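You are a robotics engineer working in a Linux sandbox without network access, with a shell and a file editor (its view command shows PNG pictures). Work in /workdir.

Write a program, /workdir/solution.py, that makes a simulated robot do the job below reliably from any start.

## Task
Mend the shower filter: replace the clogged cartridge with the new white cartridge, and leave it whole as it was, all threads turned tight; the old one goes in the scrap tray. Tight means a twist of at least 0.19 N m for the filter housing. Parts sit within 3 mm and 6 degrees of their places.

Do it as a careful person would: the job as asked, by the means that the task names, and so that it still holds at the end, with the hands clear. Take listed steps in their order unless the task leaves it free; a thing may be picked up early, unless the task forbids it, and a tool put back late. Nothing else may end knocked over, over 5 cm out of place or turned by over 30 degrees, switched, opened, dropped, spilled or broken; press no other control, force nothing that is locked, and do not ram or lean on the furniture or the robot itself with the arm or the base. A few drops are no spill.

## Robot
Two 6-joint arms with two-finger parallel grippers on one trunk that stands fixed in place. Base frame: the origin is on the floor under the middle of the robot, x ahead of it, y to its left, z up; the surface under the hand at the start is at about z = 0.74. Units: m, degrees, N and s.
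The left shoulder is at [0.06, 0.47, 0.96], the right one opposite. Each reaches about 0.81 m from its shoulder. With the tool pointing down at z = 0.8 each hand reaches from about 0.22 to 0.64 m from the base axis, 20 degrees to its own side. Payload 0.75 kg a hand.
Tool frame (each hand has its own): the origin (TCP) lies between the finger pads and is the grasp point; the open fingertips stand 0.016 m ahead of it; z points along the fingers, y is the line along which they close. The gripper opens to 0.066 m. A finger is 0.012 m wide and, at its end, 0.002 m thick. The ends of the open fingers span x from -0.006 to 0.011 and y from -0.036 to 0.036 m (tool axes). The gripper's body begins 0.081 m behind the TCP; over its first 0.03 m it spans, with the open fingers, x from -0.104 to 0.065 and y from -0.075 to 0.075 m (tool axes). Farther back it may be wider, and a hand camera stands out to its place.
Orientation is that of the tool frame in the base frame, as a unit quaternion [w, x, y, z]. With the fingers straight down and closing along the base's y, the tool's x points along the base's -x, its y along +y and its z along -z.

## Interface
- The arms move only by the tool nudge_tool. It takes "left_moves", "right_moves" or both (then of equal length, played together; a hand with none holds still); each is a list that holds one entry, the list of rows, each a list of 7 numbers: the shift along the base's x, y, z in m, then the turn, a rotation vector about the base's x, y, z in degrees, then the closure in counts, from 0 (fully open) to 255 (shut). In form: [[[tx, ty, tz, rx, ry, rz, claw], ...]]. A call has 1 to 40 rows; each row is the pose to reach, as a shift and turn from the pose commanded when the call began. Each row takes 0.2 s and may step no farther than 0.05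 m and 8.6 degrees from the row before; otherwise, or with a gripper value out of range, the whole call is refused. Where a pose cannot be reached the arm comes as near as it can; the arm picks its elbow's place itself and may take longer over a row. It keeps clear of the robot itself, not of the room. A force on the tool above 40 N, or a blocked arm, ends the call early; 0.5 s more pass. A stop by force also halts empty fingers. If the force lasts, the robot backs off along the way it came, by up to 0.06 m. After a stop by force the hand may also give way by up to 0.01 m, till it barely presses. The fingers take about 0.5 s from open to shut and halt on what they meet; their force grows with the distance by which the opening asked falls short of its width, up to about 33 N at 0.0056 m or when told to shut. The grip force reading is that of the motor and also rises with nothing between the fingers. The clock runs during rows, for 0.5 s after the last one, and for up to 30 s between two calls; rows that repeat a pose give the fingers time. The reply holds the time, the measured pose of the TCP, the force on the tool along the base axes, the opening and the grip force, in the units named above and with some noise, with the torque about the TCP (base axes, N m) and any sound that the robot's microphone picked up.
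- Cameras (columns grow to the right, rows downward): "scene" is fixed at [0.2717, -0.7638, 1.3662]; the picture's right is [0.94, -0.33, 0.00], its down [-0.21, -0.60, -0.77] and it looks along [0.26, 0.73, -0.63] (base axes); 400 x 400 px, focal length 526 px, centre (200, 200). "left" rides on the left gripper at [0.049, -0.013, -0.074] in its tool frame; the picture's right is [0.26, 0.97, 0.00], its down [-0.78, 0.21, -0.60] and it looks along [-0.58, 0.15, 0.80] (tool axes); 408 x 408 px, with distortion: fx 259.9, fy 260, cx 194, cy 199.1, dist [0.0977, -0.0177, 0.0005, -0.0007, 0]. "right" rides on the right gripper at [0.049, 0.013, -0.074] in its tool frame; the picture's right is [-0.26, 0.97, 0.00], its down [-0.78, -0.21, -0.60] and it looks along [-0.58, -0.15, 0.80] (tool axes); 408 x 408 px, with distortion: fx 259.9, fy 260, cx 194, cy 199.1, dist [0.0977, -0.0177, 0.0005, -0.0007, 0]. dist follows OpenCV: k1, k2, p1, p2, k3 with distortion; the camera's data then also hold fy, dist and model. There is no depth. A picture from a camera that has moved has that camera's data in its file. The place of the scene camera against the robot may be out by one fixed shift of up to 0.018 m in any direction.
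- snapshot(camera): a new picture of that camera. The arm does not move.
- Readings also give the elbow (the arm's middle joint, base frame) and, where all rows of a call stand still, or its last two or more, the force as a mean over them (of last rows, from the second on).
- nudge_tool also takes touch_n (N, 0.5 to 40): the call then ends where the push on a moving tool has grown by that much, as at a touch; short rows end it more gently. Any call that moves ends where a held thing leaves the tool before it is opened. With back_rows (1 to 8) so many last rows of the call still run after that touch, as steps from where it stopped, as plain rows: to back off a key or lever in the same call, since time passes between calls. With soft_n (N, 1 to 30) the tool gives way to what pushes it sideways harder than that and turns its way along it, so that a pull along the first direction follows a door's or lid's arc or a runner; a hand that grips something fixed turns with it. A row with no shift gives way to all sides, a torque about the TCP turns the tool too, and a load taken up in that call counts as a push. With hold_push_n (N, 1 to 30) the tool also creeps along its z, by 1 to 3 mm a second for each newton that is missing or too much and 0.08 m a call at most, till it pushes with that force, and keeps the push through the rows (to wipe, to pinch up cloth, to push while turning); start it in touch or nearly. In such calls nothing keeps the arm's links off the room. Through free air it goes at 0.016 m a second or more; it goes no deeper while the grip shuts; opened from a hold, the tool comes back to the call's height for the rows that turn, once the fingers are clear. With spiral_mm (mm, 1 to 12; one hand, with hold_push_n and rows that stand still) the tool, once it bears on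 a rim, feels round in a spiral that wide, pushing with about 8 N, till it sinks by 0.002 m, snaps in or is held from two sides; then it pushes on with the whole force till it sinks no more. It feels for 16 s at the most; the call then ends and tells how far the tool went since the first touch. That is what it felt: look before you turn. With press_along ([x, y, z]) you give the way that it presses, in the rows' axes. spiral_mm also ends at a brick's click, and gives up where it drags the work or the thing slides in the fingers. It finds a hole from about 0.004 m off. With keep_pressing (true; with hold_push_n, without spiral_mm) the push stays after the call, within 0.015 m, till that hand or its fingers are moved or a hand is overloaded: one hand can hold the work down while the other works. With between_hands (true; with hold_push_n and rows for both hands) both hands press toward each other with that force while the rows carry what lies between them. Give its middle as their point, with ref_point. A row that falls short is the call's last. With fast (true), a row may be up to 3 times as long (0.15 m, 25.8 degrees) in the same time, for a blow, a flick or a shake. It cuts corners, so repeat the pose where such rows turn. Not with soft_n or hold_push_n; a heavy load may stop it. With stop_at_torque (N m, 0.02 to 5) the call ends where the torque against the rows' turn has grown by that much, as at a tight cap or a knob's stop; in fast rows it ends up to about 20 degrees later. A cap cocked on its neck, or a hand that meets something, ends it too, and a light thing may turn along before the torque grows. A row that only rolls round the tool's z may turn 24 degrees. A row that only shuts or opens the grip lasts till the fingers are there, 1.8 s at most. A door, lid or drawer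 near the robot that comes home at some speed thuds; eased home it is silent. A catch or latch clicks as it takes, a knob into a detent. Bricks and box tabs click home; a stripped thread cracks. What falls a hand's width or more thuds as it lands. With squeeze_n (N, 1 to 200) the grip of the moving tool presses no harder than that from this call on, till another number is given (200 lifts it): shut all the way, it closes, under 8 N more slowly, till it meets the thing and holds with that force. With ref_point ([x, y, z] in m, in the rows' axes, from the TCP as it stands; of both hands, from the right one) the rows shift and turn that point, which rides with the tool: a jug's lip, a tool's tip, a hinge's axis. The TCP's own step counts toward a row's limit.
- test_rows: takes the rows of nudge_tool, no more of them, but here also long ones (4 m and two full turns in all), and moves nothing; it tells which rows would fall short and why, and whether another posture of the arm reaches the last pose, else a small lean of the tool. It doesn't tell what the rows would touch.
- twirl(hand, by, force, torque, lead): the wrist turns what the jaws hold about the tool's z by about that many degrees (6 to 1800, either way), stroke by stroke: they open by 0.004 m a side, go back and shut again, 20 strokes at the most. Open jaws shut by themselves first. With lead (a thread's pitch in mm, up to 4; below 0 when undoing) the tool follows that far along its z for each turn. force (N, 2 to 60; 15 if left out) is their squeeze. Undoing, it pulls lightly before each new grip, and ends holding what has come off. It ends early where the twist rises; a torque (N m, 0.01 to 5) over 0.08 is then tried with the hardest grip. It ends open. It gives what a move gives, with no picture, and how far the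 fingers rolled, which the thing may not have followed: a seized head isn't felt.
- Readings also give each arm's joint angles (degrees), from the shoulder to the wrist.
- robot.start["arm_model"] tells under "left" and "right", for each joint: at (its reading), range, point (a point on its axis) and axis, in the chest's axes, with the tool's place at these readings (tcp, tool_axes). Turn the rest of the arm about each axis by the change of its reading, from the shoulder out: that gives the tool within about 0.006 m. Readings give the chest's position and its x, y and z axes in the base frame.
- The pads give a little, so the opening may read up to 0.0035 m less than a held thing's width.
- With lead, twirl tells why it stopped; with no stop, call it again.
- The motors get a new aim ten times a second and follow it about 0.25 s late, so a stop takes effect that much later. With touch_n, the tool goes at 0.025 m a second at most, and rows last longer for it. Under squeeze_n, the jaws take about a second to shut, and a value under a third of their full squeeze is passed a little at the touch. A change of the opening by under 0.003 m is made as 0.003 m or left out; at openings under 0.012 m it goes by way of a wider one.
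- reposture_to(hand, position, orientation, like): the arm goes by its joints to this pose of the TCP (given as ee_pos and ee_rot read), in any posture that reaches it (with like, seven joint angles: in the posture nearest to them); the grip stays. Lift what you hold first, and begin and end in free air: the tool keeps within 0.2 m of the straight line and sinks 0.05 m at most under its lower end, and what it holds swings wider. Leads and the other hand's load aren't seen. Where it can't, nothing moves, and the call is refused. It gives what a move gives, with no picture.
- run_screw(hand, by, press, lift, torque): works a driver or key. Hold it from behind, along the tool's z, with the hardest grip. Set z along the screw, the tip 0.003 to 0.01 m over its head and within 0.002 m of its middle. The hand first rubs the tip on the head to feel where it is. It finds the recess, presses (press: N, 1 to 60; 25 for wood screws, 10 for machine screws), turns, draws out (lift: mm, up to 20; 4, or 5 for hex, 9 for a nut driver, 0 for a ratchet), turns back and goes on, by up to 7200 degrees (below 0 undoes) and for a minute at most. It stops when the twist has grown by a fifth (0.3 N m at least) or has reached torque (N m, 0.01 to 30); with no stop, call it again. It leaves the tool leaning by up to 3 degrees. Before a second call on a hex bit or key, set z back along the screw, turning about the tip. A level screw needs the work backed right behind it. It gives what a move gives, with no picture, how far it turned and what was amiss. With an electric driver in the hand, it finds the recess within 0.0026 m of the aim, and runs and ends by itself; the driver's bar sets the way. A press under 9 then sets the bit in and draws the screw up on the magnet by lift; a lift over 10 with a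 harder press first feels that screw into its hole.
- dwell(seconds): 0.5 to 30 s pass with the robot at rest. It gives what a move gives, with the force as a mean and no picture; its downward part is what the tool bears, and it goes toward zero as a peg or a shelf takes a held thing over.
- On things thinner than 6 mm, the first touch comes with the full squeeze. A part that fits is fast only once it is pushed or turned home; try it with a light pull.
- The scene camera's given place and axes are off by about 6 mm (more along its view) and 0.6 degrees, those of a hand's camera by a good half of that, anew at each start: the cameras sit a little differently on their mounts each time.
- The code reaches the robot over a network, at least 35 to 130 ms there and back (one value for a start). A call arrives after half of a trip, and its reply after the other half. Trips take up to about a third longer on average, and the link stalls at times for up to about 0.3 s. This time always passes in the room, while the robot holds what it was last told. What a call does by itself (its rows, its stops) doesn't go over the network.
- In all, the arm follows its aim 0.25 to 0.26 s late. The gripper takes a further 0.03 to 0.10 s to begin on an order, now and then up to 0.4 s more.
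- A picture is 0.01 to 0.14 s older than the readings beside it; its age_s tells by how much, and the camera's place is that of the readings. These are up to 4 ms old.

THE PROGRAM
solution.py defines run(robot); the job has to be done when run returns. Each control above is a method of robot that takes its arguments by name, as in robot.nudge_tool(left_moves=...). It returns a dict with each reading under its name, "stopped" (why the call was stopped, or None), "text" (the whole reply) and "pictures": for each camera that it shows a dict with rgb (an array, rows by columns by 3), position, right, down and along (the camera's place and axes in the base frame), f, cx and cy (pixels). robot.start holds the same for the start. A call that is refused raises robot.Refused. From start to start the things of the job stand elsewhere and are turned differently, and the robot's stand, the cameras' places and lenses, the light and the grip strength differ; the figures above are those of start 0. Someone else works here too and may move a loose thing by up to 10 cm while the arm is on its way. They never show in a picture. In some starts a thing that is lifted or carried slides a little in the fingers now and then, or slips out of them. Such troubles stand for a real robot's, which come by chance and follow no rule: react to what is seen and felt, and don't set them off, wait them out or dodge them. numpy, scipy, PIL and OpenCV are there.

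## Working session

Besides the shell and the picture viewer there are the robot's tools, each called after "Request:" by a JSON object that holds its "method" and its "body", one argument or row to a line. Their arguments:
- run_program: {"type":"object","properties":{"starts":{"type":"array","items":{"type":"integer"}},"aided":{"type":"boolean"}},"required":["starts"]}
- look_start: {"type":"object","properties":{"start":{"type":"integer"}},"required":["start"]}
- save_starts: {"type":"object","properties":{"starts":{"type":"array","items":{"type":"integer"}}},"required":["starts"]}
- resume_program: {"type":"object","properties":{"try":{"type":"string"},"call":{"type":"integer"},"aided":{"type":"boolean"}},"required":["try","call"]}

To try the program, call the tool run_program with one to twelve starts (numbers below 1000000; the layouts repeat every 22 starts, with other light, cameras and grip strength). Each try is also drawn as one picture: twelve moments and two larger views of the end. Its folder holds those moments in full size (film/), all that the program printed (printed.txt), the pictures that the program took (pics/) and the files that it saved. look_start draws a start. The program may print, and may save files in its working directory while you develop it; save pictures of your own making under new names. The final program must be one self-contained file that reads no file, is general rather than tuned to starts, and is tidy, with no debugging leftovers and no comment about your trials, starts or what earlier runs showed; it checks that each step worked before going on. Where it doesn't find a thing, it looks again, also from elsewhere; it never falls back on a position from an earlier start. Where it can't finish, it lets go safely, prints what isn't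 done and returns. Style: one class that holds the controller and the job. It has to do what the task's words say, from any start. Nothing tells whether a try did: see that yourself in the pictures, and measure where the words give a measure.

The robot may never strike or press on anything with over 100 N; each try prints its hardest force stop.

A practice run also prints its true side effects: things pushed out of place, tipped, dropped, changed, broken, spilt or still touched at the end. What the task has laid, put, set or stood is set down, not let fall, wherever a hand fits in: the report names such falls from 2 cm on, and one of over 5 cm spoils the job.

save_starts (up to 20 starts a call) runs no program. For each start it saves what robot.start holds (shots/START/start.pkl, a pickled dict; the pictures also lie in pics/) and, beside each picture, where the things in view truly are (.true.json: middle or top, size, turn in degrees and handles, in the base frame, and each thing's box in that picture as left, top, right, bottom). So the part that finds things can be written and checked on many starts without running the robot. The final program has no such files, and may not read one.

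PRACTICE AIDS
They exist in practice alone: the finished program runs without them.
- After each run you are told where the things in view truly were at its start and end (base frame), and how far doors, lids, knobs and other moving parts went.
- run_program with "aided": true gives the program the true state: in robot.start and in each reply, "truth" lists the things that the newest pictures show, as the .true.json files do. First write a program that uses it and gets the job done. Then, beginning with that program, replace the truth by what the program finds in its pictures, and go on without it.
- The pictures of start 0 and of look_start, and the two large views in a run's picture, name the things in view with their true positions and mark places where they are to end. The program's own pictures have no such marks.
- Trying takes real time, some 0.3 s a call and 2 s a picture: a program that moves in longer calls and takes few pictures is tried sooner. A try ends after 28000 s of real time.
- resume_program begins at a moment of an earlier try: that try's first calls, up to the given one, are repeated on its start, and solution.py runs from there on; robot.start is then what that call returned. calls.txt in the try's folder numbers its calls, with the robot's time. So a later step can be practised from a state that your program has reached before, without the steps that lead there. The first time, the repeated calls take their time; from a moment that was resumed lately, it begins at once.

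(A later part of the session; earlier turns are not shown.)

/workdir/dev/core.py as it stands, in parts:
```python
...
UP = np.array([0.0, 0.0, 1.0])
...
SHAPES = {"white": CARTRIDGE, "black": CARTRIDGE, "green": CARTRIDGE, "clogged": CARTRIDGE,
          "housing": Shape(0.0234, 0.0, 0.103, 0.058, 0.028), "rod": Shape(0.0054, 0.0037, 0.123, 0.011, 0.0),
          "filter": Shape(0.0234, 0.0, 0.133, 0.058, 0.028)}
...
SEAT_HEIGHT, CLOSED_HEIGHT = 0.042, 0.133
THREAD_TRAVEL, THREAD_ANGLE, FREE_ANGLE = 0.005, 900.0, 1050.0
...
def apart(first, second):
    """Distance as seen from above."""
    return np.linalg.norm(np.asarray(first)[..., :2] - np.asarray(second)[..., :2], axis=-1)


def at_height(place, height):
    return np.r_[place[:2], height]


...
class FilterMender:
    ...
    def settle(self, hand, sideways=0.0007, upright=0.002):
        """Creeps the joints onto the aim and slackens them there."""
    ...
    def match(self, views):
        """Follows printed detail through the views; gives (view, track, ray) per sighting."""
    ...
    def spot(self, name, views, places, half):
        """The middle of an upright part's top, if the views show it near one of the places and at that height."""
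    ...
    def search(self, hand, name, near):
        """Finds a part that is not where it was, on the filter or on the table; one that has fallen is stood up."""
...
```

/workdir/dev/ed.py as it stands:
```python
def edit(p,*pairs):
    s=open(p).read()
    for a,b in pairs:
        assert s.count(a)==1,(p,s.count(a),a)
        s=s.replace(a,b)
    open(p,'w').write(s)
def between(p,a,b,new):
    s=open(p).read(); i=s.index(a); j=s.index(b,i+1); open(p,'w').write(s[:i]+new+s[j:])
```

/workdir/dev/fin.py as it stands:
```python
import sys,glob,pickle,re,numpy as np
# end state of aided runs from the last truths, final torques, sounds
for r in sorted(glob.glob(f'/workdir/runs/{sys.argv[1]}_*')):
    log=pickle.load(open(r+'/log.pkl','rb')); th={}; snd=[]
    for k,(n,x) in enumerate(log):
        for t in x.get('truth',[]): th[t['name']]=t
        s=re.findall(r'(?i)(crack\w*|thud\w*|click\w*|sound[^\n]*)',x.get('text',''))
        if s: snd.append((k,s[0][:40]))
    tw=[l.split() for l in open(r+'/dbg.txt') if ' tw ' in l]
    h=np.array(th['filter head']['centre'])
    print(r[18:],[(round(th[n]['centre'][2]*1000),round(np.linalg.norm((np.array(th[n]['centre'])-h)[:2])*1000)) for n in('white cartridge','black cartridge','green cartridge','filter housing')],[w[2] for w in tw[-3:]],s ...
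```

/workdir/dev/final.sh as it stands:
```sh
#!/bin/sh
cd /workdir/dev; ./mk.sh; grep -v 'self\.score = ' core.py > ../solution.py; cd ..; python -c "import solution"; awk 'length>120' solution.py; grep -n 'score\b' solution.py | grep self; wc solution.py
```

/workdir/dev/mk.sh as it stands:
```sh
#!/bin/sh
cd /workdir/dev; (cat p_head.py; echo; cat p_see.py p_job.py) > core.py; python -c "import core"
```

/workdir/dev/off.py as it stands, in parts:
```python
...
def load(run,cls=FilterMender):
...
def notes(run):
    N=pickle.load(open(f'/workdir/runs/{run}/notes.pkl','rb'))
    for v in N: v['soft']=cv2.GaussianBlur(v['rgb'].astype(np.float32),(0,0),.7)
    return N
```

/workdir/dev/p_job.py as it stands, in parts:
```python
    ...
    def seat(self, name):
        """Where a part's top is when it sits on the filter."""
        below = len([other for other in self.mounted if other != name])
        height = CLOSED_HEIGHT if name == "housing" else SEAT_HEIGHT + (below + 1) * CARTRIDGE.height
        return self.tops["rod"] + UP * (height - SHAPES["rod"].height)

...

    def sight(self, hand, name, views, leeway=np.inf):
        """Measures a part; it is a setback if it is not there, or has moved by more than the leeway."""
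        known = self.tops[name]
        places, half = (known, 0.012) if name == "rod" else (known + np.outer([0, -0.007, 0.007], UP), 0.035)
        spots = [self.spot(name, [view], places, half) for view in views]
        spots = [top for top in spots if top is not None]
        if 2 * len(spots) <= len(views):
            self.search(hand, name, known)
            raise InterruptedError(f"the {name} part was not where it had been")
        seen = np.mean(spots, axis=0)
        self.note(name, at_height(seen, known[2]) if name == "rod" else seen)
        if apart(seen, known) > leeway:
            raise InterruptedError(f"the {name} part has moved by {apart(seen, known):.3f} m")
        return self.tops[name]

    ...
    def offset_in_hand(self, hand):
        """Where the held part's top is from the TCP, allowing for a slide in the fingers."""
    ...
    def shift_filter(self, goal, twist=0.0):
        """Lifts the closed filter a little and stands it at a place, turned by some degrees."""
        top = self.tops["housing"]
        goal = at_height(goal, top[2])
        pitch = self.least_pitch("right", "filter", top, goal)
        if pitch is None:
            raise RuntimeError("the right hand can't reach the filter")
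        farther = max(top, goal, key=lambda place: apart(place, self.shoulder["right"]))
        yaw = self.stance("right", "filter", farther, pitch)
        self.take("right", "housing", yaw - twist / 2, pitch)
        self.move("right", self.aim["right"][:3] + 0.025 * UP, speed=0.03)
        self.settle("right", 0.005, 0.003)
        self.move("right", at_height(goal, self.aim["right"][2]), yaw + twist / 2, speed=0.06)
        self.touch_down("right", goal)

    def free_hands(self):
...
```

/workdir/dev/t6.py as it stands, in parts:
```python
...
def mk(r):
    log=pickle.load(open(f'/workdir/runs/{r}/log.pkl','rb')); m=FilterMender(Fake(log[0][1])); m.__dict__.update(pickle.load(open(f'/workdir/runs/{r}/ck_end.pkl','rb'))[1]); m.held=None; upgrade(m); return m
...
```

Request:
{"method": "run_program", "body": {
  "starts": [118,119,120,121,122,123,124,125,126,127,128,129],
  "aided": true
}}

```text
start 118: the program ran to its end; ended at 1089 s after 783 calls; force stops 0; side effects: none; picture: runs/041_start118/film.png
truly, at the start (base frame, m): filter head middle [0.377, -0.223, 0.801], turned -47.0 degrees; white cartridge middle [0.355, -0.389, 0.752], turned -86.0 degrees; black cartridge middle [0.377, -0.223, 0.819], turned -47.0 degrees; green cartridge middle [0.377, -0.223, 0.844], turned -47.0 degrees; filter housing middle [0.377, -0.223, 0.821], turned -47.0 degrees; clogged cartridge middle [0.377, -0.223, 0.794], turned -47.0 degrees; scrap top [0.382, 0.056, 0.744], turned -87.0 degrees; scrap tray middle [0.382, 0.056, 0.751], turned -87.0 degrees; leaflet middle [0.611, -0.193, 0.873], turned -89.0 degrees
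truly, at the end (base frame, m): filter head middle [0.368, -0.233, 0.801], turned -49.0 degrees; white cartridge middle [0.367, -0.233, 0.794], turned -64.0 degrees; black cartridge middle [0.367, -0.233, 0.819], turned -45.0 degrees; green cartridge middle [0.368, -0.233, 0.844], turned -177.0 degrees; filter housing middle [0.368, -0.233, 0.821], turned -81.0 degrees; clogged cartridge middle [0.383, 0.053, 0.756], turned -27.0 degrees; scrap top [0.382, 0.056, 0.744], turned -87.0 degrees; leaflet middle [0.611, -0.193, 0.873], turned -89.0 degrees; scrap tray middle [0.382, 0.056, 0.751], turned -87.0 degrees
774 The housing is tight at 0.47 N m.
783 The filter is mended.
calls 783 t 1088.6

start 119: the program ran to its end; ended at 1038 s after 795 calls; force stops 0; side effects: none; picture: runs/041_start119/film.png
truly, at the start (base frame, m): filter head middle [0.498, -0.203, 0.801], turned -110.0 degrees; white cartridge middle [0.417, -0.311, 0.752], turned -86.0 degrees; black cartridge middle [0.498, -0.203, 0.819], turned -110.0 degrees; green cartridge middle [0.498, -0.203, 0.844], turned -110.0 degrees; filter housing middle [0.498, -0.203, 0.821], turned -110.0 degrees; clogged cartridge middle [0.498, -0.203, 0.794], turned -110.0 degrees; scrap top [0.392, 0.138, 0.744], turned -105.0 degrees; scrap tray middle [0.392, 0.138, 0.751], turned -105.0 degrees; leaflet middle [0.691, -0.112, 0.873], turned -96.0 degrees
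truly, at the end (base frame, m): filter head middle [0.495, -0.205, 0.801], turned -111.0 degrees; white cartridge middle [0.495, -0.205, 0.794], turned -165.0 degrees; black cartridge middle [0.495, -0.204, 0.819], turned 178.0 degrees; green cartridge middle [0.495, -0.204, 0.844], turned 47.0 degrees; filter housing middle [0.495, -0.205, 0.821], turned -109.0 degrees; clogged cartridge middle [0.395, 0.132, 0.756], turned -93.0 degrees; scrap top [0.392, 0.138, 0.744], turned -105.0 degrees; scrap tray middle [0.392, 0.138, 0.751], turned -105.0 degrees
356 Setback: the clogged part was not where it had been
787 The housing is tight at 0.46 N m.
795 The filter is mended.
calls 795 t 1038.2

start 120: the program ran to its end; ended at 1163 s after 866 calls; force stops 0; side effects: none; picture: runs/041_start120/film.png
truly, at the start (base frame, m): filter head middle [0.542, -0.157, 0.801], turned -150.0 degrees; white cartridge middle [0.454, -0.357, 0.752], turned -78.0 degrees; black cartridge middle [0.542, -0.157, 0.819], turned -150.0 degrees; green cartridge middle [0.542, -0.157, 0.844], turned -150.0 degrees; filter housing middle [0.542, -0.157, 0.821], turned -150.0 degrees; clogged cartridge middle [0.542, -0.157, 0.794], turned -150.0 degrees; scrap top [0.374, 0.09, 0.744], turned -97.0 degrees; scrap tray middle [0.374, 0.09, 0.751], turned -97.0 degrees
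truly, at the end (base frame, m): filter head middle [0.543, -0.158, 0.801], turned -149.0 degrees; white cartridge middle [0.543, -0.158, 0.794], turned 26.0 degrees; black cartridge middle [0.542, -0.158, 0.819], turned 168.0 degrees; green cartridge middle [0.542, -0.158, 0.844], turned -42.0 degrees; filter housing middle [0.543, -0.158, 0.821], turned -33.0 degrees; clogged cartridge middle [0.378, 0.083, 0.756], turned -151.0 degrees; scrap top [0.374, 0.09, 0.744], turned -97.0 degrees; scrap tray middle [0.374, 0.09, 0.751], turned -97.0 degrees
824 The housing is tight at 0.46 N m.
866 The filter is mended.
calls 866 t 1162.9

start 121: the program ran to its end; ended at 1317 s after 933 calls; force stops 0; side effects: none; picture: runs/041_start121/film.png
truly, at the start (base frame, m): filter head middle [0.521, -0.104, 0.801], turned -52.0 degrees; white cartridge middle [0.484, -0.285, 0.752], turned -100.0 degrees; black cartridge middle [0.521, -0.104, 0.819], turned -52.0 degrees; green cartridge middle [0.521, -0.104, 0.844], turned -52.0 degrees; filter housing middle [0.521, -0.104, 0.821], turned -52.0 degrees; clogged cartridge middle [0.521, -0.104, 0.794], turned -52.0 degrees; scrap top [0.536, 0.272, 0.744], turned -124.0 degrees; scrap tray middle [0.536, 0.272, 0.751], turned -124.0 degrees; leaflet middle [0.762, -0.123, 0.873], turned -106.0 degrees
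truly, at the end (base frame, m): filter head middle [0.522, -0.102, 0.801], turned -57.0 degrees; white cartridge middle [0.522, -0.102, 0.794], turned -63.0 degrees; black cartridge middle [0.522, -0.102, 0.819], turned -150.0 degrees; green cartridge middle [0.522, -0.103, 0.844], turned -40.0 degrees; filter housing middle [0.522, -0.102, 0.821], turned -134.0 degrees; clogged cartridge middle [0.541, 0.27, 0.756], turned -18.0 degrees; scrap top [0.536, 0.272, 0.744], turned -124.0 degrees; scrap tray middle [0.536, 0.272, 0.751], turned -124.0 degrees
292 Setback: stopped in row 11 (right hand): the held thing left the tool; the commanded pose is now the measured one
563 Setback: the green part was not where it had been
587 Setback: stopped in row 7 (right hand): the held thing left the tool; the commanded pose is now the measured one
895 The housing is tight at 0.48 N m.
933 The filter is mended.
calls 933 t 1317.3

start 122: the program ran to its end; ended at 1262 s after 958 calls; force stops 0; side effects: none; picture: runs/041_start122/film.png
truly, at the start (base frame, m): filter head middle [0.487, -0.096, 0.801], turned -134.0 degrees; white cartridge middle [0.467, -0.346, 0.752], turned -102.0 degrees; black cartridge middle [0.487, -0.096, 0.819], turned -134.0 degrees; green cartridge middle [0.487, -0.096, 0.844], turned -134.0 degrees; filter housing middle [0.487, -0.096, 0.821], turned -134.0 degrees; clogged cartridge middle [0.487, -0.096, 0.794], turned -134.0 degrees; scrap top [0.467, 0.209, 0.744], turned -81.0 degrees; scrap tray middle [0.467, 0.209, 0.751], turned -81.0 degrees
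truly, at the end (base frame, m): filter head middle [0.487, -0.096, 0.801], turned -141.0 degrees; white cartridge middle [0.487, -0.097, 0.794], turned -167.0 degrees; black cartridge middle [0.487, -0.097, 0.819], turned 110.0 degrees; green cartridge middle [0.487, -0.097, 0.844], turned 114.0 degrees; filter housing middle [0.487, -0.096, 0.821], turned 177.0 degrees; clogged cartridge middle [0.466, 0.211, 0.756], turned -126.0 degrees; scrap top [0.467, 0.209, 0.744], turned -81.0 degrees; scrap tray middle [0.467, 0.209, 0.751], turned -81.0 degrees
496 Setback: stopped in row 5 (right hand): the held thing left the tool; the commanded pose is now the measured one
887 The housing is tight at 0.47 N m.
912 Setback: the housing part did not come to stand
958 The filter is mended.
calls 958 t 1261.9

start 123: the program ran to its end; ended at 1062 s after 800 calls; force stops 0; side effects: none; picture: runs/041_start123/film.png
truly, at the start (base frame, m): filter head middle [0.415, -0.182, 0.801], turned -78.0 degrees; white cartridge middle [0.445, -0.411, 0.752], turned -119.0 degrees; black cartridge middle [0.415, -0.182, 0.819], turned -78.0 degrees; green cartridge middle [0.415, -0.182, 0.844], turned -78.0 degrees; filter housing middle [0.415, -0.182, 0.821], turned -78.0 degrees; clogged cartridge middle [0.415, -0.182, 0.794], turned -78.0 degrees; scrap top [0.384, 0.033, 0.744], turned -67.0 degrees; scrap tray middle [0.384, 0.033, 0.751], turned -67.0 degrees
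truly, at the end (base frame, m): filter head middle [0.406, -0.185, 0.801], turned -79.0 degrees; white cartridge middle [0.406, -0.185, 0.794], turned -118.0 degrees; black cartridge middle [0.406, -0.185, 0.819], turned -84.0 degrees; green cartridge middle [0.406, -0.186, 0.844], turned 122.0 degrees; filter housing middle [0.406, -0.185, 0.821], turned 161.0 degrees; clogged cartridge middle [0.383, 0.034, 0.756], turned -59.0 degrees; scrap top [0.384, 0.033, 0.744], turned -67.0 degrees; scrap tray middle [0.384, 0.033, 0.751], turned -67.0 degrees
792 The housing is tight at 0.45 N m.
800 The filter is mended.
calls 800 t 1061.6

start 124: the program ran to its end; ended at 1123 s after 861 calls; force stops 0; side effects: none; picture: runs/041_start124/film.png
truly, at the start (base frame, m): filter head middle [0.481, -0.097, 0.801], turned -55.0 degrees; white cartridge middle [0.478, -0.368, 0.752], turned -109.0 degrees; black cartridge middle [0.48, -0.097, 0.819], turned -55.0 degrees; green cartridge middle [0.48, -0.097, 0.844], turned -55.0 degrees; filter housing middle [0.481, -0.097, 0.821], turned -55.0 degrees; clogged cartridge middle [0.48, -0.097, 0.794], turned -55.0 degrees; scrap top [0.41, 0.099, 0.744], turned -109.0 degrees; scrap tray middle [0.41, 0.099, 0.751], turned -109.0 degrees; leaflet middle [0.719, -0.175, 0.873], turned -102.0 degrees
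truly, at the end (base frame, m): filter head middle [0.478, -0.099, 0.801], turned -55.0 degrees; white cartridge middle [0.478, -0.099, 0.794], turned -160.0 degrees; black cartridge middle [0.478, -0.099, 0.819], turned -30.0 degrees; green cartridge middle [0.479, -0.099, 0.844], turned -39.0 degrees; filter housing middle [0.478, -0.099, 0.821], turned -125.0 degrees; clogged cartridge middle [0.412, 0.097, 0.756], turned -42.0 degrees; scrap top [0.41, 0.099, 0.744], turned -109.0 degrees; scrap tray middle [0.41, 0.099, 0.751], turned -109.0 degrees
778 Setback: the housing part has moved by 0.007 m
824 The housing is tight at 0.60 N m.
861 The filter is mended.
calls 861 t 1123.3

start 125: the program ran to its end; ended at 1172 s after 865 calls; force stops 0; side effects: none; picture: runs/041_start125/film.png
truly, at the start (base frame, m): filter head middle [0.542, -0.193, 0.801], turned -59.0 degrees; white cartridge middle [0.494, -0.317, 0.752], turned -82.0 degrees; black cartridge middle [0.542, -0.193, 0.819], turned -59.0 degrees; green cartridge middle [0.542, -0.193, 0.844], turned -59.0 degrees; filter housing middle [0.542, -0.193, 0.821], turned -59.0 degrees; clogged cartridge middle [0.542, -0.193, 0.794], turned -59.0 degrees; scrap top [0.405, 0.108, 0.744], turned -62.0 degrees; scrap tray middle [0.405, 0.108, 0.751], turned -62.0 degrees
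truly, at the end (base frame, m): filter head middle [0.543, -0.195, 0.801], turned -58.0 degrees; white cartridge middle [0.543, -0.195, 0.794], turned -41.0 degrees; black cartridge middle [0.543, -0.195, 0.819], turned -33.0 degrees; green cartridge middle [0.542, -0.195, 0.844], turned -44.0 degrees; filter housing middle [0.543, -0.195, 0.821], turned -139.0 degrees; clogged cartridge middle [0.408, 0.106, 0.756], turned -52.0 degrees; scrap top [0.405, 0.108, 0.744], turned -62.0 degrees; scrap tray middle [0.405, 0.108, 0.751], turned -62.0 degrees
821 The housing is tight at 0.49 N m.
865 The filter is mended.
calls 865 t 1171.7

start 126: the program ran to its end; ended at 1053 s after 798 calls; force stops 0; side effects: none; picture: runs/041_start126/film.png
truly, at the start (base frame, m): filter head middle [0.455, -0.182, 0.801], turned -66.0 degrees; white cartridge middle [0.463, -0.426, 0.752], turned -72.0 degrees; black cartridge middle [0.455, -0.182, 0.819], turned -66.0 degrees; green cartridge middle [0.455, -0.182, 0.844], turned -66.0 degrees; filter housing middle [0.455, -0.182, 0.821], turned -66.0 degrees; clogged cartridge middle [0.455, -0.182, 0.794], turned -66.0 degrees; scrap top [0.534, 0.123, 0.744], turned -106.0 degrees; scrap tray middle [0.534, 0.123, 0.751], turned -106.0 degrees
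truly, at the end (base frame, m): filter head middle [0.45, -0.186, 0.801], turned -67.0 degrees; white cartridge middle [0.45, -0.186, 0.794], turned -86.0 degrees; black cartridge middle [0.45, -0.186, 0.819], turned -58.0 degrees; green cartridge middle [0.45, -0.186, 0.844], turned -58.0 degrees; filter housing middle [0.45, -0.186, 0.821], turned -143.0 degrees; clogged cartridge middle [0.538, 0.121, 0.756], turned -51.0 degrees; scrap top [0.534, 0.123, 0.744], turned -106.0 degrees; scrap tray middle [0.534, 0.123, 0.751], turned -106.0 degrees
790 The housing is tight at 0.57 N m.
798 The filter is mended.
calls 798 t 1053.3

start 127: the program ran to its end; ended at 1043 s after 798 calls; force stops 0; side effects: none; picture: runs/041_start127/film.png
truly, at the start (base frame, m): filter head middle [0.42, -0.141, 0.801], turned -119.0 degrees; white cartridge middle [0.435, -0.428, 0.752], turned -73.0 degrees; black cartridge middle [0.42, -0.141, 0.819], turned -119.0 degrees; green cartridge middle [0.42, -0.141, 0.844], turned -119.0 degrees; filter housing middle [0.42, -0.141, 0.821], turned -119.0 degrees; clogged cartridge middle [0.42, -0.141, 0.794], turned -119.0 degrees; scrap top [0.391, 0.115, 0.744], turned -99.0 degrees; scrap tray middle [0.391, 0.115, 0.751], turned -99.0 degrees; leaflet middle [0.709, -0.203, 0.873], turned -90.0 degrees
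truly, at the end (base frame, m): filter head middle [0.412, -0.147, 0.801], turned -119.0 degrees; white cartridge middle [0.413, -0.146, 0.794], turned -112.0 degrees; black cartridge middle [0.413, -0.146, 0.819], turned 38.0 degrees; green cartridge middle [0.412, -0.146, 0.844], turned 18.0 degrees; filter housing middle [0.412, -0.147, 0.821], turned -148.0 degrees; clogged cartridge middle [0.388, 0.116, 0.756], turned -98.0 degrees; scrap top [0.391, 0.115, 0.744], turned -99.0 degrees; scrap tray middle [0.391, 0.115, 0.751], turned -99.0 degrees
790 The housing is tight at 0.48 N m.
798 The filter is mended.
calls 798 t 1042.8

start 128: the program ran to its end; ended at 1141 s after 857 calls; force stops 0; side effects: none; picture: runs/041_start128/film.png
truly, at the start (base frame, m): filter head middle [0.455, -0.124, 0.801], turned -133.0 degrees; white cartridge middle [0.453, -0.281, 0.752], turned -114.0 degrees; black cartridge middle [0.455, -0.124, 0.819], turned -133.0 degrees; green cartridge middle [0.455, -0.124, 0.844], turned -133.0 degrees; filter housing middle [0.455, -0.124, 0.821], turned -133.0 degrees; clogged cartridge middle [0.455, -0.124, 0.794], turned -133.0 degrees; scrap top [0.513, 0.172, 0.744], turned -104.0 degrees; scrap tray middle [0.513, 0.172, 0.751], turned -104.0 degrees
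truly, at the end (base frame, m): filter head middle [0.448, -0.131, 0.801], turned -134.0 degrees; white cartridge middle [0.448, -0.131, 0.794], turned 178.0 degrees; black cartridge middle [0.448, -0.131, 0.819], turned 11.0 degrees; filter housing middle [0.448, -0.131, 0.821], turned 176.0 degrees; clogged cartridge middle [0.515, 0.17, 0.756], turned -76.0 degrees; scrap top [0.513, 0.172, 0.744], turned -104.0 degrees; scrap tray middle [0.513, 0.172, 0.751], turned -104.0 degrees
407 Setback: the white part was not where it had been
849 The housing is tight at 0.48 N m.
857 The filter is mended.
calls 857 t 1141.0

start 129: the program ran to its end; ended at 1077 s after 842 calls; force stops 0; side effects: none; picture: runs/041_start129/film.png
truly, at the start (base frame, m): filter head middle [0.554, -0.176, 0.801], turned -89.0 degrees; white cartridge middle [0.504, -0.337, 0.752], turned -96.0 degrees; black cartridge middle [0.554, -0.176, 0.819], turned -89.0 degrees; green cartridge middle [0.554, -0.176, 0.844], turned -89.0 degrees; filter housing middle [0.554, -0.176, 0.821], turned -89.0 degrees; clogged cartridge middle [0.554, -0.176, 0.794], turned -89.0 degrees; scrap top [0.535, 0.216, 0.744], turned -102.0 degrees; scrap tray middle [0.535, 0.216, 0.751], turned -102.0 degrees; leaflet middle [0.751, -0.178, 0.873], turned -89.0 degrees
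truly, at the end (base frame, m): filter head middle [0.555, -0.175, 0.801], turned -90.0 degrees; white cartridge middle [0.555, -0.175, 0.794], turned -74.0 degrees; black cartridge middle [0.555, -0.175, 0.819], turned 152.0 degrees; green cartridge middle [0.555, -0.175, 0.844], turned -112.0 degrees; filter housing middle [0.555, -0.175, 0.821], turned -36.0 degrees; clogged cartridge middle [0.535, 0.215, 0.756], turned -64.0 degrees; scrap top [0.535, 0.215, 0.744], turned -102.0 degrees; scrap tray middle [0.535, 0.215, 0.751], turned -102.0 degrees
803 The housing is tight at 0.49 N m.
842 The filter is mended.
calls 842 t 1077.2
```

```bash
cd /workdir/dev; cat ../solution.py | head -3; python fin.py 041; echo; awk '$1>=885 && $1<=935' ../runs/041_start122/dbg.txt | cut -c1-230; echo; awk '$1>=760 && $1<=790' ../runs/041_start124/dbg.txt | cut -c1-230
```

```text
import sys; sys.path.insert(0,'/workdir/dev')
from drive import run
start118 [(794, 1), (819, 1), (844, 0), (821, 0)] ['0.14', '0.34', '0.47'] []
start119 [(794, 0), (819, 1), (844, 1), (821, 0)] ['0.46', '0.44', '0.44'] []
start120 [(794, 0), (819, 1), (844, 1), (821, 0)] ['0.30', '0.33', '0.46'] []
start121 [(794, 0), (819, 0), (844, 1), (821, 0)] ['0.43', '0.45', '0.48'] []
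start122 [(794, 1), (819, 1), (844, 1), (821, 0)] ['0.41', '0.45', '0.47'] []
start123 [(794, 0), (819, 0), (844, 1), (821, 0)] ['0.44', '0.44', '0.45'] []
start124 [(794, 0), (819, 0), (844, 1), (821, 0)] ['0.43', '0.42', '0.60'] []
start125 [(794, 0), (819, 0), (844, 1), (821, 0)] ['0.34', '0.42', '0.49'] []
start126 [(794, 0), (819, 0), (844, 0), (821, 0)] ['0.41', '0.41', '0.57'] []
start127 [(794, 1), (819, 1), (844, 1), (821, 0)] ['0.36', '0.43', '0.48'] []
start128 [(794, 0), (819, 0), (844, 1), (821, 0)] ['0.41', '0.45', '0.48'] []
start129 [(794, 0), (819, 0), (844, 0), (821, 0)] ['0.40', '0.42', '0.49'] []

887 PRINT The housing is tight at 0.47 N m.
887 CHECKPOINT 887
887 put_back
891    spot housing 1 [ 432.7 -130.   868.6] [0.95 0.74] err [-4.3 10.  -4.4]
891  sight_head [ 432.7 -130.   918.6]
894     marks brass 1 ([ 432.7 -131.5  751.8] 44) 0.61 [ 432.7 -130.   860.7] head [ 437 -140  801] y-137 t0
894  shift_filter [481.7 -86.1 868.8]
894   take right housing 42.321 10
897      spot housing 1 [ 432.6 -130.1  869.8] [1.16 0.89] err [-4.4  9.9 -3.2]
901      spot housing 1 [ 432.6 -129.9  869.8] [1.13 0.88] err [-4.4 10.1 -3.2]
901    close_on right housing [ 432.6 -129.9  841.8]
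903     lower right 0.842 0.027
905      = False tcp [ 431.3 -131.6  839.2] err [-1.3 -1.7 -2.6] F [1.0, 0.2, 3.1] w 0.066 0.1 
909     = None tcp [ 432.1 -130.3  840.3] err [0. 0. 0.] F [2.9, 1.9, -0.3] w 0.0576 33.0 filter housing [ 437 -140  821] y-179 t0
909    = None tcp [ 432.1 -130.3  840.3] err [0. 0. 0.] F [2.9, 1.9, -0.3] w 0.0576 33.0 filter housing [ 437 -140  821] y-179 t0
911   touch_down right [481.7 -86.1 868.6]
911    lower right 0.811
912     = True tcp [482.9 -86.7 865.8] err [ 1.2 -0.6  5.5] F [2.1, 0.4, 13.8] w 0.0571 31.6 filter housing [ 480 -104  826] y177 t12
912    !! touch_down InterruptedError the housing part did not come to stand
912   !! shift_filter InterruptedError the housing part did not come to stand
912  !! put_back InterruptedError the housing part did not come to stand
912 PRINT Setback: the housing part did not come to stand
912 recover
912  lower right 0.833
913   = True tcp [484.1 -85.8 865.6] err [ 2.4  0.3 10.3] F [-1.3, -1.2, 15.3] w 0.0571 31.9 filter housing [ 481 -103  826] y177 t12
913  release right
917 CHECKPOINT 917
917 put_back
920    spot housing 1 [ 462.6 -104.1  869.7] [1.16 0.85] err [-5.4  9.9 -3.3]
920  sight_head [ 462.6 -104.1  919.7]
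923     marks brass 1 ([ 462.6 -105.6  751.8] 42) 0.62 [ 462.6 -104.1  860.7] head [ 468 -114  801] y-140 t0
923  shift_filter [481.7 -86.1 868.8]
923   take right housing 42.321 10
926      spot housing 1 [ 462.6 -104.1  869.8] [1.12 0.82] err [-5.4  9.9 -3.2]
930      spot housing 1 [ 462.5 -104.2  869.7] [1.07 0.81] err [-5.5  9.8 -3.3]
930    close_on right housing [ 462.5 -104.2  841.7]
932     lower right 0.842 0.027
934      = False tcp [ 461.4 -105.9  839.9] err [-1.1 -1.7 -1.8] F [0.7, 0.9, 2.7] w 0.066 0.1 

762 CHECKPOINT 762
762  refit
762  gauge housing 1
771     spot housing 1 [ 428.9 -128.3  872.8] [1.17 0.9 ] err [-5.1  8.7 -0.2]
771     spot housing 1 [ 429.9 -127.3  872.1] [1.   0.74] err [-4.1  9.7 -0.9]
771     spot housing 1 [ 428.6 -127.5  872.8] [0.93 0.62] err [-5.4  9.5 -0.2]
771  take right housing 182.840
774     spot housing 1 [ 430.1 -128.8  878.1] [0.89 0.57] err [-3.9  8.2  5.1]
778     spot housing 1 [ 437.5 -129.2  886.8] [0.75 0.58] err [ 3.5  7.8 13.8]
778   !! take InterruptedError the housing part has moved by 0.007 m
778  !! tighten InterruptedError the housing part has moved by 0.007 m
778 PRINT Setback: the housing part has moved by 0.007 m
778 recover
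778 CHECKPOINT 778
778 tighten
778 CHECKPOINT 778
778  refit
778  gauge housing 1
789     spot housing 1 [ 429.5 -127.6  875.3] [1.12 0.82] err [-4.5  9.4  2.3]
789     spot housing 1 [ 423.7 -132.6  892.4] [0.83 0.69] err [-10.3   4.4  19.4]
789     spot housing 1 [ 430.1 -128.4  878.8] [0.89 0.56] err [-3.9  8.6  5.8]
789  take right housing 182.794
```

```bash
cd /workdir/dev; awk '$1>=789 && $1<=835' ../runs/041_start124/dbg.txt | grep -v ' tw ' | cut -c1-200; python - <<'E'
import pickle,numpy as np,cv2
L=pickle.load(open('/workdir/runs/041_start122/log.pkl','rb'))
for i in range(908,918):
    n,r=L[i]; t={x['name']:x for x in r.get('truth',[])}
    h=t.get('filter head'); print(i,n,r['t'],r['right_ee_pos'],r['right_contact_force'],r['right_grip_width'],h and (h['centre'],h['tilt'],h['foot_top_z']))
import core
N=pickle.load(open('/workdir/runs/041_start124/notes.pkl','rb'))
vs=[v for v in N if 765<=v['call']<=800]
ims=[]
for v in vs[:10]:
    im=v['rgb'].copy(); cv2.putText(im,str(v['call']),(5,20),0,.6,(255,0,0),2); ims.append(cv2.resize(im,(306,306)))
while len(ims)%5: ims.append(ims[0]*0)
cv2.imwrite('v.png',np.vstack([np.hstack(ims[i:i+5]) for i in range(0,len(ims),5)])[...,::-1])
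E
```

```text
789     spot housing 1 [ 429.5 -127.6  875.3] [1.12 0.82] err [-4.5  9.4  2.3]
789     spot housing 1 [ 423.7 -132.6  892.4] [0.83 0.69] err [-10.3   4.4  19.4]
789     spot housing 1 [ 430.1 -128.4  878.8] [0.89 0.56] err [-3.9  8.6  5.8]
789  take right housing 182.794
792     spot housing 1 [ 429.1 -128.1  874.8] [0.93 0.58] err [-4.9  8.9  1.8]
796     spot housing 1 [ 429.1 -127.8  874.6] [1.04 0.75] err [-4.9  9.2  1.6]
796   close_on right housing [ 429.1 -127.8  846.6]
798    lower right 0.847 0.027
800     = False tcp [ 429.3 -128.6  844.2] err [ 0.2 -0.8 -2.4] F [1.6, 1.1, 3.1] w 0.0659 0.0 
806    = None tcp [ 428.3 -128.   847.1] err [-0.   0.   0.1] F [5.0, 3.4, 2.2] w 0.058 33.2 filter housing [ 434 -137  822] y-58 t0
806   = None tcp [ 428.3 -128.   847.1] err [-0.   0.   0.1] F [5.0, 3.4, 2.2] w 0.058 33.2 filter housing [ 434 -137  822] y-58 t0
806  screw -1
820   = 0.601 tcp [ 428.7 -128.   846.5] err [ 0.4  0.  -0.6] F [5.8, 2.2, 21.6] w 0.058 33.2 filter housing [ 434 -138  821] y-125 t0
820  release right
824 PRINT The housing is tight at 0.60 N m.
824 CHECKPOINT 824
824 put_back
827    spot housing 1 [ 429.2 -128.8  873.1] [1.   0.71] err [-4.8  9.2  0.1]
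827  sight_head [ 429.2 -128.8  923.1]
830     marks brass 1 ([ 429.2 -130.3  754.1] 126) 0.57 [ 429.2 -128.8  863.8] head [ 434 -138  801] y-55 t0
830  shift_filter [475.4 -87.  871.5]
830   take right housing 42.677 10
833      spot housing 1 [ 429.1 -129.2  873.1] [1.18 0.88] err [-4.9  8.8  0.1]
908 nudge_tool 1198.6 [0.4378, -0.1377, 0.843] [3.2, 2.5, -1.2] 0.0576 ([0.437, -0.14, 0.801], 0, [0.74, 0.863])
909 nudge_tool 1199.6 [0.4378, -0.1377, 0.843] [2.9, 1.9, -0.3] 0.0576 ([0.437, -0.14, 0.801], 0, [0.74, 0.863])
910 nudge_tool 1202.3 [0.4378, -0.1388, 0.8659] [1.8, 1.7, -0.7] 0.0575 ([0.434, -0.143, 0.802], 0, [0.74, 0.863])
911 nudge_tool 1204.6 [0.4888, -0.0963, 0.869] [-9.2, -7.2, 1.0] 0.0571 ([0.476, -0.108, 0.807], 12, [0.735, 0.878])
912 nudge_tool 1205.6 [0.4893, -0.0953, 0.8689] [2.1, 0.4, 13.8] 0.0571 ([0.477, -0.107, 0.807], 12, [0.735, 0.878])
913 nudge_tool 1206.6 [0.4905, -0.0944, 0.8687] [-1.3, -1.2, 15.3] 0.0571 ([0.478, -0.106, 0.807], 12, [0.735, 0.878])
914 nudge_tool 1207.6 [0.4908, -0.094, 0.8687] [4.7, 5.0, 3.4] 0.0571 ([0.479, -0.106, 0.807], 12, [0.735, 0.878])
915 nudge_tool 1208.6 [0.4908, -0.094, 0.8688] [2.3, 2.2, 1.8] 0.0571 ([0.479, -0.106, 0.807], 12, [0.735, 0.878])
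916 nudge_tool 1209.6 [0.4908, -0.0941, 0.8688] [1.6, 1.9, 0.1] 0.066 ([0.468, -0.114, 0.801], 0, [0.74, 0.863])
917 nudge_tool 1211.8 [0.4921, -0.0925, 0.933] [2.7, 1.2, -2.8] 0.066 ([0.468, -0.114, 0.801], 0, [0.74, 0.863])
```

View /workdir/dev/v.png

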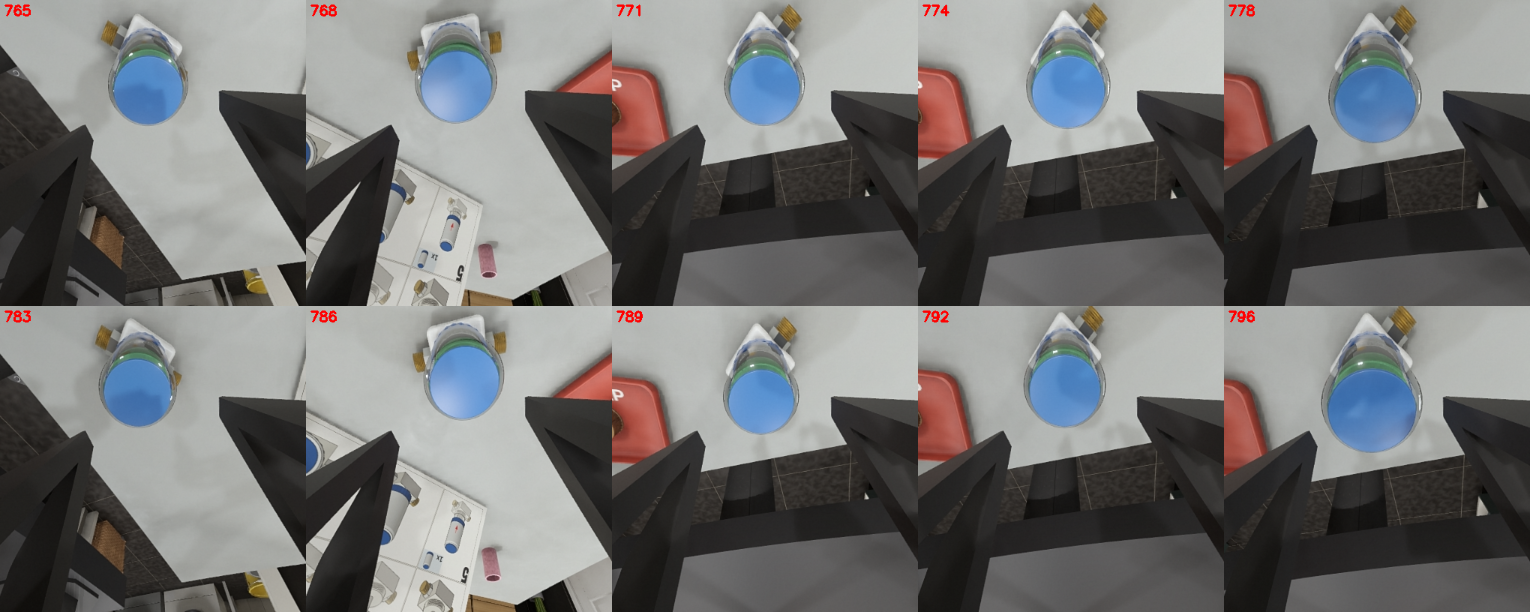

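```bash
cd /workdir/dev; cat > zout.py <<'E'
import re,glob,numpy as np,sys,collections
allv=collections.defaultdict(list)
for f in sorted(sum([glob.glob(f'/workdir/runs/{r}_*/dbg.txt') for r in sys.argv[1:]],[])):
    rows=[];hand='right'
    for l in open(f):
        m=re.search(r'(take|pick_up|set_down|touch_down|search) (left|right)',l)
        if m: hand=m[2]
        if re.search(r' (gauge|uncover|refit)',l): hand='right'
        m=re.match(r'(\d+) +spot (\w+) 1 \[(.*?)\] \[(.*?)\] err \[(.*?)\]',l)
        if m: rows.append((int(m[1]),m[2],hand,np.array(m[3].split(),float),np.array(m[4].split(),float),np.array(m[5].split(),float)))
    med=np.median([r[5][2] for r in rows if r[2]=='right'])
    for r in rows:
        d=r[5][2]-med; allv[r[1],r[2]].append(d)
        if abs(d)>5 and r[2]=='right': print(f.split('/')[3],r[0],r[1],r[3],r[4],round(d,1))
for k,v in allv.items(): print(k,len(v),np.percentile(v,[0,.5,50,99.5,100]).round(1))
E
python zout.py 028 029 032 035 036 041 | tail -50
```

```text
028_start67 473 white [ 541.9 -334.3  914.1] [0.52 0.26] -11.0
028_start67 486 white [ 543.2 -334.5  880.2] [0.56 0.46] -13.9
028_start67 492 white [ 544.8 -335.4  879.8] [0.56 0.44] -14.3
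028_start67 502 white [ 540.3 -334.1  883.7] [0.55 0.33] -9.4
028_start67 563 black [ 538.8 -335.1  914. ] [0.64 0.53] -6.1
029_start69 576 black [ 407.2 -105.8  904.1] [0.66 0.38] -11.7
029_start69 588 black [ 411.8 -107.5  880.3] [0.71 0.42] -11.5
029_start74 300 clogged [ 365.1 -216.2  812.2] [0.6  0.53] 6.4
029_start77 749 housing [ 460.6 -150.4  885.5] [0.83 0.65] 12.0
029_start79 299 clogged [ 412.4 -186.4  816.9] [0.55 0.47] 6.6
029_start80 605 green [ 434.4 -120.9  908.3] [0.71 0.44] -9.4
029_start81 371 clogged [ 482.5 -194.3  814.5] [0.56 0.5 ] 7.2
029_start82 305 clogged [ 455.8 -187.8  818.5] [0.56 0.53] 7.4
032_start83 317 clogged [ 428.  -152.5  805. ] [0.52 0.51] -6.3
032_start85 827 housing [ 480.2 -169.4  875.4] [0.85 0.71] 5.4
032_start87 382 clogged [ 461.9 -152.   812.4] [0.6  0.57] 7.2
032_start87 743 housing [ 464.  -155.7  880.3] [0.84 0.61] 6.1
032_start88 595 green [ 558.7 -316.2  917.4] [0.78 0.54] -5.2
032_start92 793 housing [ 425.6 -192.9  883.1] [0.84 0.64] 5.6
035_start100 350 clogged [ 432.1 -124.2  812. ] [0.64 0.58] 5.8
036_start109 355 clogged [ 461.6 -153.2  812. ] [0.57 0.49] 7.4
036_start110 306 clogged [ 561.3 -314.   816.3] [0.55 0.51] 7.0
036_start114 620 housing [ 433.6 -195.2  960. ] [0.48 0.33] -5.2
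036_start117 304 clogged [ 501.3 -280.7  804.7] [0.55 0.58] -6.8
036_start118 312 clogged [ 363.1 -217.4  814.4] [0.57 0.51] 6.9
041_start118 314 clogged [ 361.4 -217.5  816.1] [0.63 0.58] 6.9
041_start119 313 clogged [ 491.7 -195.3  812.5] [0.54 0.46] 5.9
041_start123 319 clogged [ 408.4 -186.2  815.9] [0.52 0.42] 7.0
041_start124 498 black [ 433.4 -124.8  912.7] [0.66 0.44] -5.4
041_start124 778 housing [ 437.5 -129.2  886.8] [0.75 0.58] 12.7
041_start124 789 housing [ 423.7 -132.6  892.4] [0.83 0.69] 18.3
041_start125 824 housing [ 466.7 -178.8  879.6] [0.9  0.67] 5.5
('housing', 'right') 3547 [-5.2 -2.8 -0.1  4.6 18.3]
('green', 'right') 822 [-9.4 -3.   0.2  2.3  2.8]
('black', 'right') 820 [-11.7  -4.8  -0.1   2.7   3.1]
('clogged', 'right') 290 [-6.8 -5.   0.2  7.3  7.4]
('clogged', 'left') 215 [-7.7 -6.3  1.   9.9 10. ]
('rod', 'right') 219 [-1.7 -1.7  0.9  2.6  2.7]
('white', 'right') 540 [-14.3  -9.9   0.5   3.8   4.6]
```

```bash
cd /workdir/dev; cat t6.py | head -40; grep -n -B2 -A8 '0.007' e11.py | head -50
```

```text
from off import *
import glob
from harness import upgrade
ims=[]
def mk(r):
    log=pickle.load(open(f'/workdir/runs/{r}/log.pkl','rb')); m=FilterMender(Fake(log[0][1])); m.__dict__.update(pickle.load(open(f'/workdir/runs/{r}/ck_end.pkl','rb'))[1]); m.held=None; upgrade(m); return m
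if __name__=='__main__':
  for run,c in (('021_start27',492),('021_start28',555),('021_start37',413)):
    m=mk(run); N=[v for v in notes(run) if v['tag'].startswith('gauge')]; k=min(range(len(N)),key=lambda i:abs(N[i]['call']-c)); k=k//3*3; V=N[k:k+3]
    near=V[-1]['tops']['rod']; t=m.spot('rod',V,near,.012); print(t,m.score,near,V[-1]['truth']['filter head']['centre'])
    for v in V:
        p=m.project(v,t[None])[0]; x,y=np.int32(p); im=np.ascontiguousarray(v['rgb'][:,:,::-1]); K=5
        im=cv2.resize(cv2.copyMakeBorder(im,40,40,40,40,0)[y+10:y+70,x+10:x+70],None,fx=K,fy=K,interpolation=cv2.INTER_CUBIC)
        a=np.arange(0,360,15)*DEG
        for q in m.project(v,t+.0054*np.c_[np.cos(a),np.sin(a),0*a]): cv2.circle(im,tuple(np.int32((q-[x-30,y-30]+.5)*K)),1,(0,0,255),-1)
        ims.append(im)
    g,c=m.plan(V,near,.014,.014/150); ims.append(np.uint8(np.nan_to_num(c[:300,:300,::-1]*170).clip(0,255)))
  cv2.imwrite('v.png',np.vstack([np.hstack(ims[i:i+4]) for i in range(0,len(ims),4)]))
7-edit('p_job.py',
8-('''        spots = [self.spot(name, [view], known, 0.012 if name == "rod" else 0.035) for view in views]
9:''','''        places, half = (known, 0.012) if name == "rod" else (known + np.outer([0, -0.007, 0.007], UP), 0.035)
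10-        spots = [self.spot(name, [view], places, half) for view in views]
11-'''),
12-('''        height = base + SHAPES[name].height - SHAPES[name].depth + CLEARANCE
13-        self.move(hand, at_height(self.aim[hand], height), speed=0.03)
14-''','''        height = max(base + SHAPES[name].height - SHAPES[name].depth, self.aim[hand][2]) + CLEARANCE
15-        self.move(hand, at_height(self.aim[hand], height), speed=0.03)
16-'''),
17-('''        self.set_down("left", self.tray)
```

```bash
cd /workdir/dev; cat off.py | head -30; cat > t7.py <<'E'
from t6 import *
import sys,collections
res=[]
for r in sys.argv[1:]:
    m=mk(r)
    for v in notes(r):
        if not v['tag'].startswith(('gauge','take','inspect')) or v['held'] or 'housing' not in v['mounted'] or v['hand']!='right': continue
        k=v['tops']['housing']
        if apart(v['pose'][0],k)>.04: continue
        t=v['truth']['filter housing']; T=np.r_[t['centre'][:2],t['foot_top_z'][1]]
        anchor=v['tops']['rod'][2]+CLOSED_HEIGHT-SHAPES['rod'].height+.0025
        out=[]
        for dz in (0,-.007,.007):
            p=m.spot('housing',[v],at_height(k,anchor+dz),.035); out.append(np.r_[(p-T)*1000 if p is not None else [np.nan]*3,m.score])
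        res.append((r,v['call'],np.array(out),(anchor-T[2])*1000))
pickle.dump(res,open('t7_%s.pkl'%sys.argv[1],'wb'))
E
(python t7.py 041_start124 029_start77 032_start85 032_start87 032_start92 041_start125 041_start118 041_start120 036_start111 036_start113 > t7a.log 2>&1 &) ; python t7.py 041_start119 041_start121 041_start122 041_start123 036_start107 036_start108 036_start110 036_start114 036_start115 036_start116; sleep 15; cat t7a.log; python - <<'E'
import pickle,glob,numpy as np
np.set_printoptions(precision=1,suppress=True,linewidth=200)
res=sum([pickle.load(open(f,'rb')) for f in glob.glob('t7_*.pkl')],[])
print(len(res))
for nm,pick in (('anchor only',lambda o:o[0]),('best of 3',lambda o:o[o[:,3].argmax()]),('best of 0,-7',lambda o:o[o[:2,3].argmax()]),('-7',lambda o:o[1])):
    E=[]
    for r in {x[0] for x in res}:
        e=np.array([pick(x[2])[:3] for x in res if x[0]==r]); E.append(e-np.nanmedian(e,0))
    E=np.concatenate(E); print(nm,'missed',np.isnan(E[:,0]).sum(),'z',np.nanpercentile(E[:,2],[0,1,99,100]),'xy',np.nanpercentile(np.hypot(E[:,0],E[:,1]),[50,99,100]))
print('anchor-true',np.percentile([x[3] for x in res],[0,50,100]))
E
```

```text
from core import *
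import pickle, json, sys, time
from vis import truth, draw, up, circle
class Fake:
    Refused=OSError
    def __init__(s,st): s.start=st
def load(run,cls=FilterMender):
    log=pickle.load(open(f'/workdir/runs/{run}/log.pkl','rb')); m=cls(Fake(log[0][1])); V={'left':[],'right':[],'scene':[]}; th={}
    for k,(n,r) in enumerate(log):
        if 'right_ee_pos' in r: m.reading=r
        for t in r.get('truth',[]): th[t['name']]=t
        if n=='snapshot':
            for c,p in r['pictures'].items():
                v=m.frame(c if c!='scene' else 'right',p); v['truth']=dict(th); v['call']=k; v['reading']=m.reading; V[c].append(v)
    return m,V
SH={'right':np.array([.06,-.47,0]),'left':np.array([.06,.47,0])}
def loadc(run):
    m,V=load(run); c=pickle.load(open('/workdir/dev/cal.pkl','rb'))[run]; m.mount,m.offsets=c[:2]; m.leaf=c[2] if len(c)>2 else None
    for h in HANDS:
        if not V[h]: continue
        px=np.concatenate([v['soft'][::4,::4].reshape(-1,3) for v in V[h]]); g=px.mean(1); m.table_colour[h]=np.median(px[(g>.6*np.percentile(g,90))],0)
    return m,V
def top(th,name):
    t=th[name]; return np.r_[t['centre'][:2],t['foot_top_z'][1]]
def polar(p,h='right'):
    d=p-SH[h]; return np.array([np.hypot(*d[:2])*1000,np.degrees(np.arctan2(d[1],d[0])),p[2]*1000])
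def notes(run):
    N=pickle.load(open(f'/workdir/runs/{run}/notes.pkl','rb'))
    for v in N: v['soft']=cv2.GaussianBlur(v['rgb'].astype(np.float32),(0,0),.7)
    return N
898
anchor only missed 0 z [-2.2 -1.8  3.3  4.1] xy [0.6 2.  2.8]
best of 3 missed 0 z [-2.8 -2.2  4.5  9.5] xy [0.6 2.2 4.2]
best of 0,-7 missed 0 z [-2.7 -2.2  3.3  3.9] xy [0.6 1.9 2.9]
-7 missed 6 z [-8.6 -8.2  1.5  2.6] xy [0.7 5.1 8.5]
anchor-true [-6.4  0.3  6.5]
```

```bash
cd /workdir/dev; python - <<'E'
def edit(f,pairs):
    s=open(f).read()
    for a,b in pairs:
        assert s.count(a)==1,a
        s=s.replace(a,b)
    open(f,'w').write(s)
edit('p_job.py',[('''        known = self.tops[name]
        places, half = (known, 0.012) if name == "rod" else (known + np.outer([0, -0.007, 0.007], UP), 0.035)
        spots = [self.spot(name, [view], places, half) for view in views]
''','''        known = self.tops[name]
        spots = [self.spot(name, [view], *self.expected(name)) for view in views]
'''),('''    def sight(self, hand, name, views, leeway=np.inf):
''','''    def expected(self, name):
        """The places at which a part's top is sought, and how far to the sides of them."""
        if name == "rod":
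            return self.tops[name], 0.012
        if name == "housing" and name in self.mounted:
            return self.seat(name) + UP * THREAD_TRAVEL / 2, 0.035
        return self.tops[name] + np.outer([0, -0.007, 0.007], UP), 0.035

    def sight(self, hand, name, views, leeway=np.inf):
'''),('''        self.settle("right", 0.005, 0.003)
''','''        self.settle("right", 0.005, 0.003)
        if self.offset_in_hand("right")[2] < SHAPES["housing"].depth - 0.012:
            raise InterruptedError("the filter has slid down in the fingers")
''')])
E
./final.sh; cp wrapper.py ../solution.py; grep -l shift_filter ../runs/03[256]*/dbg.txt ../runs/041*/dbg.txt | sed 's/.*start//; s/\/.*//' | awk '{print $1%22}' | sort -n | uniq | tr '\n' ' '
```

```text
 1432  8538 73889 solution.py
2 3 5 10 11 12 14 15 19 21 
```

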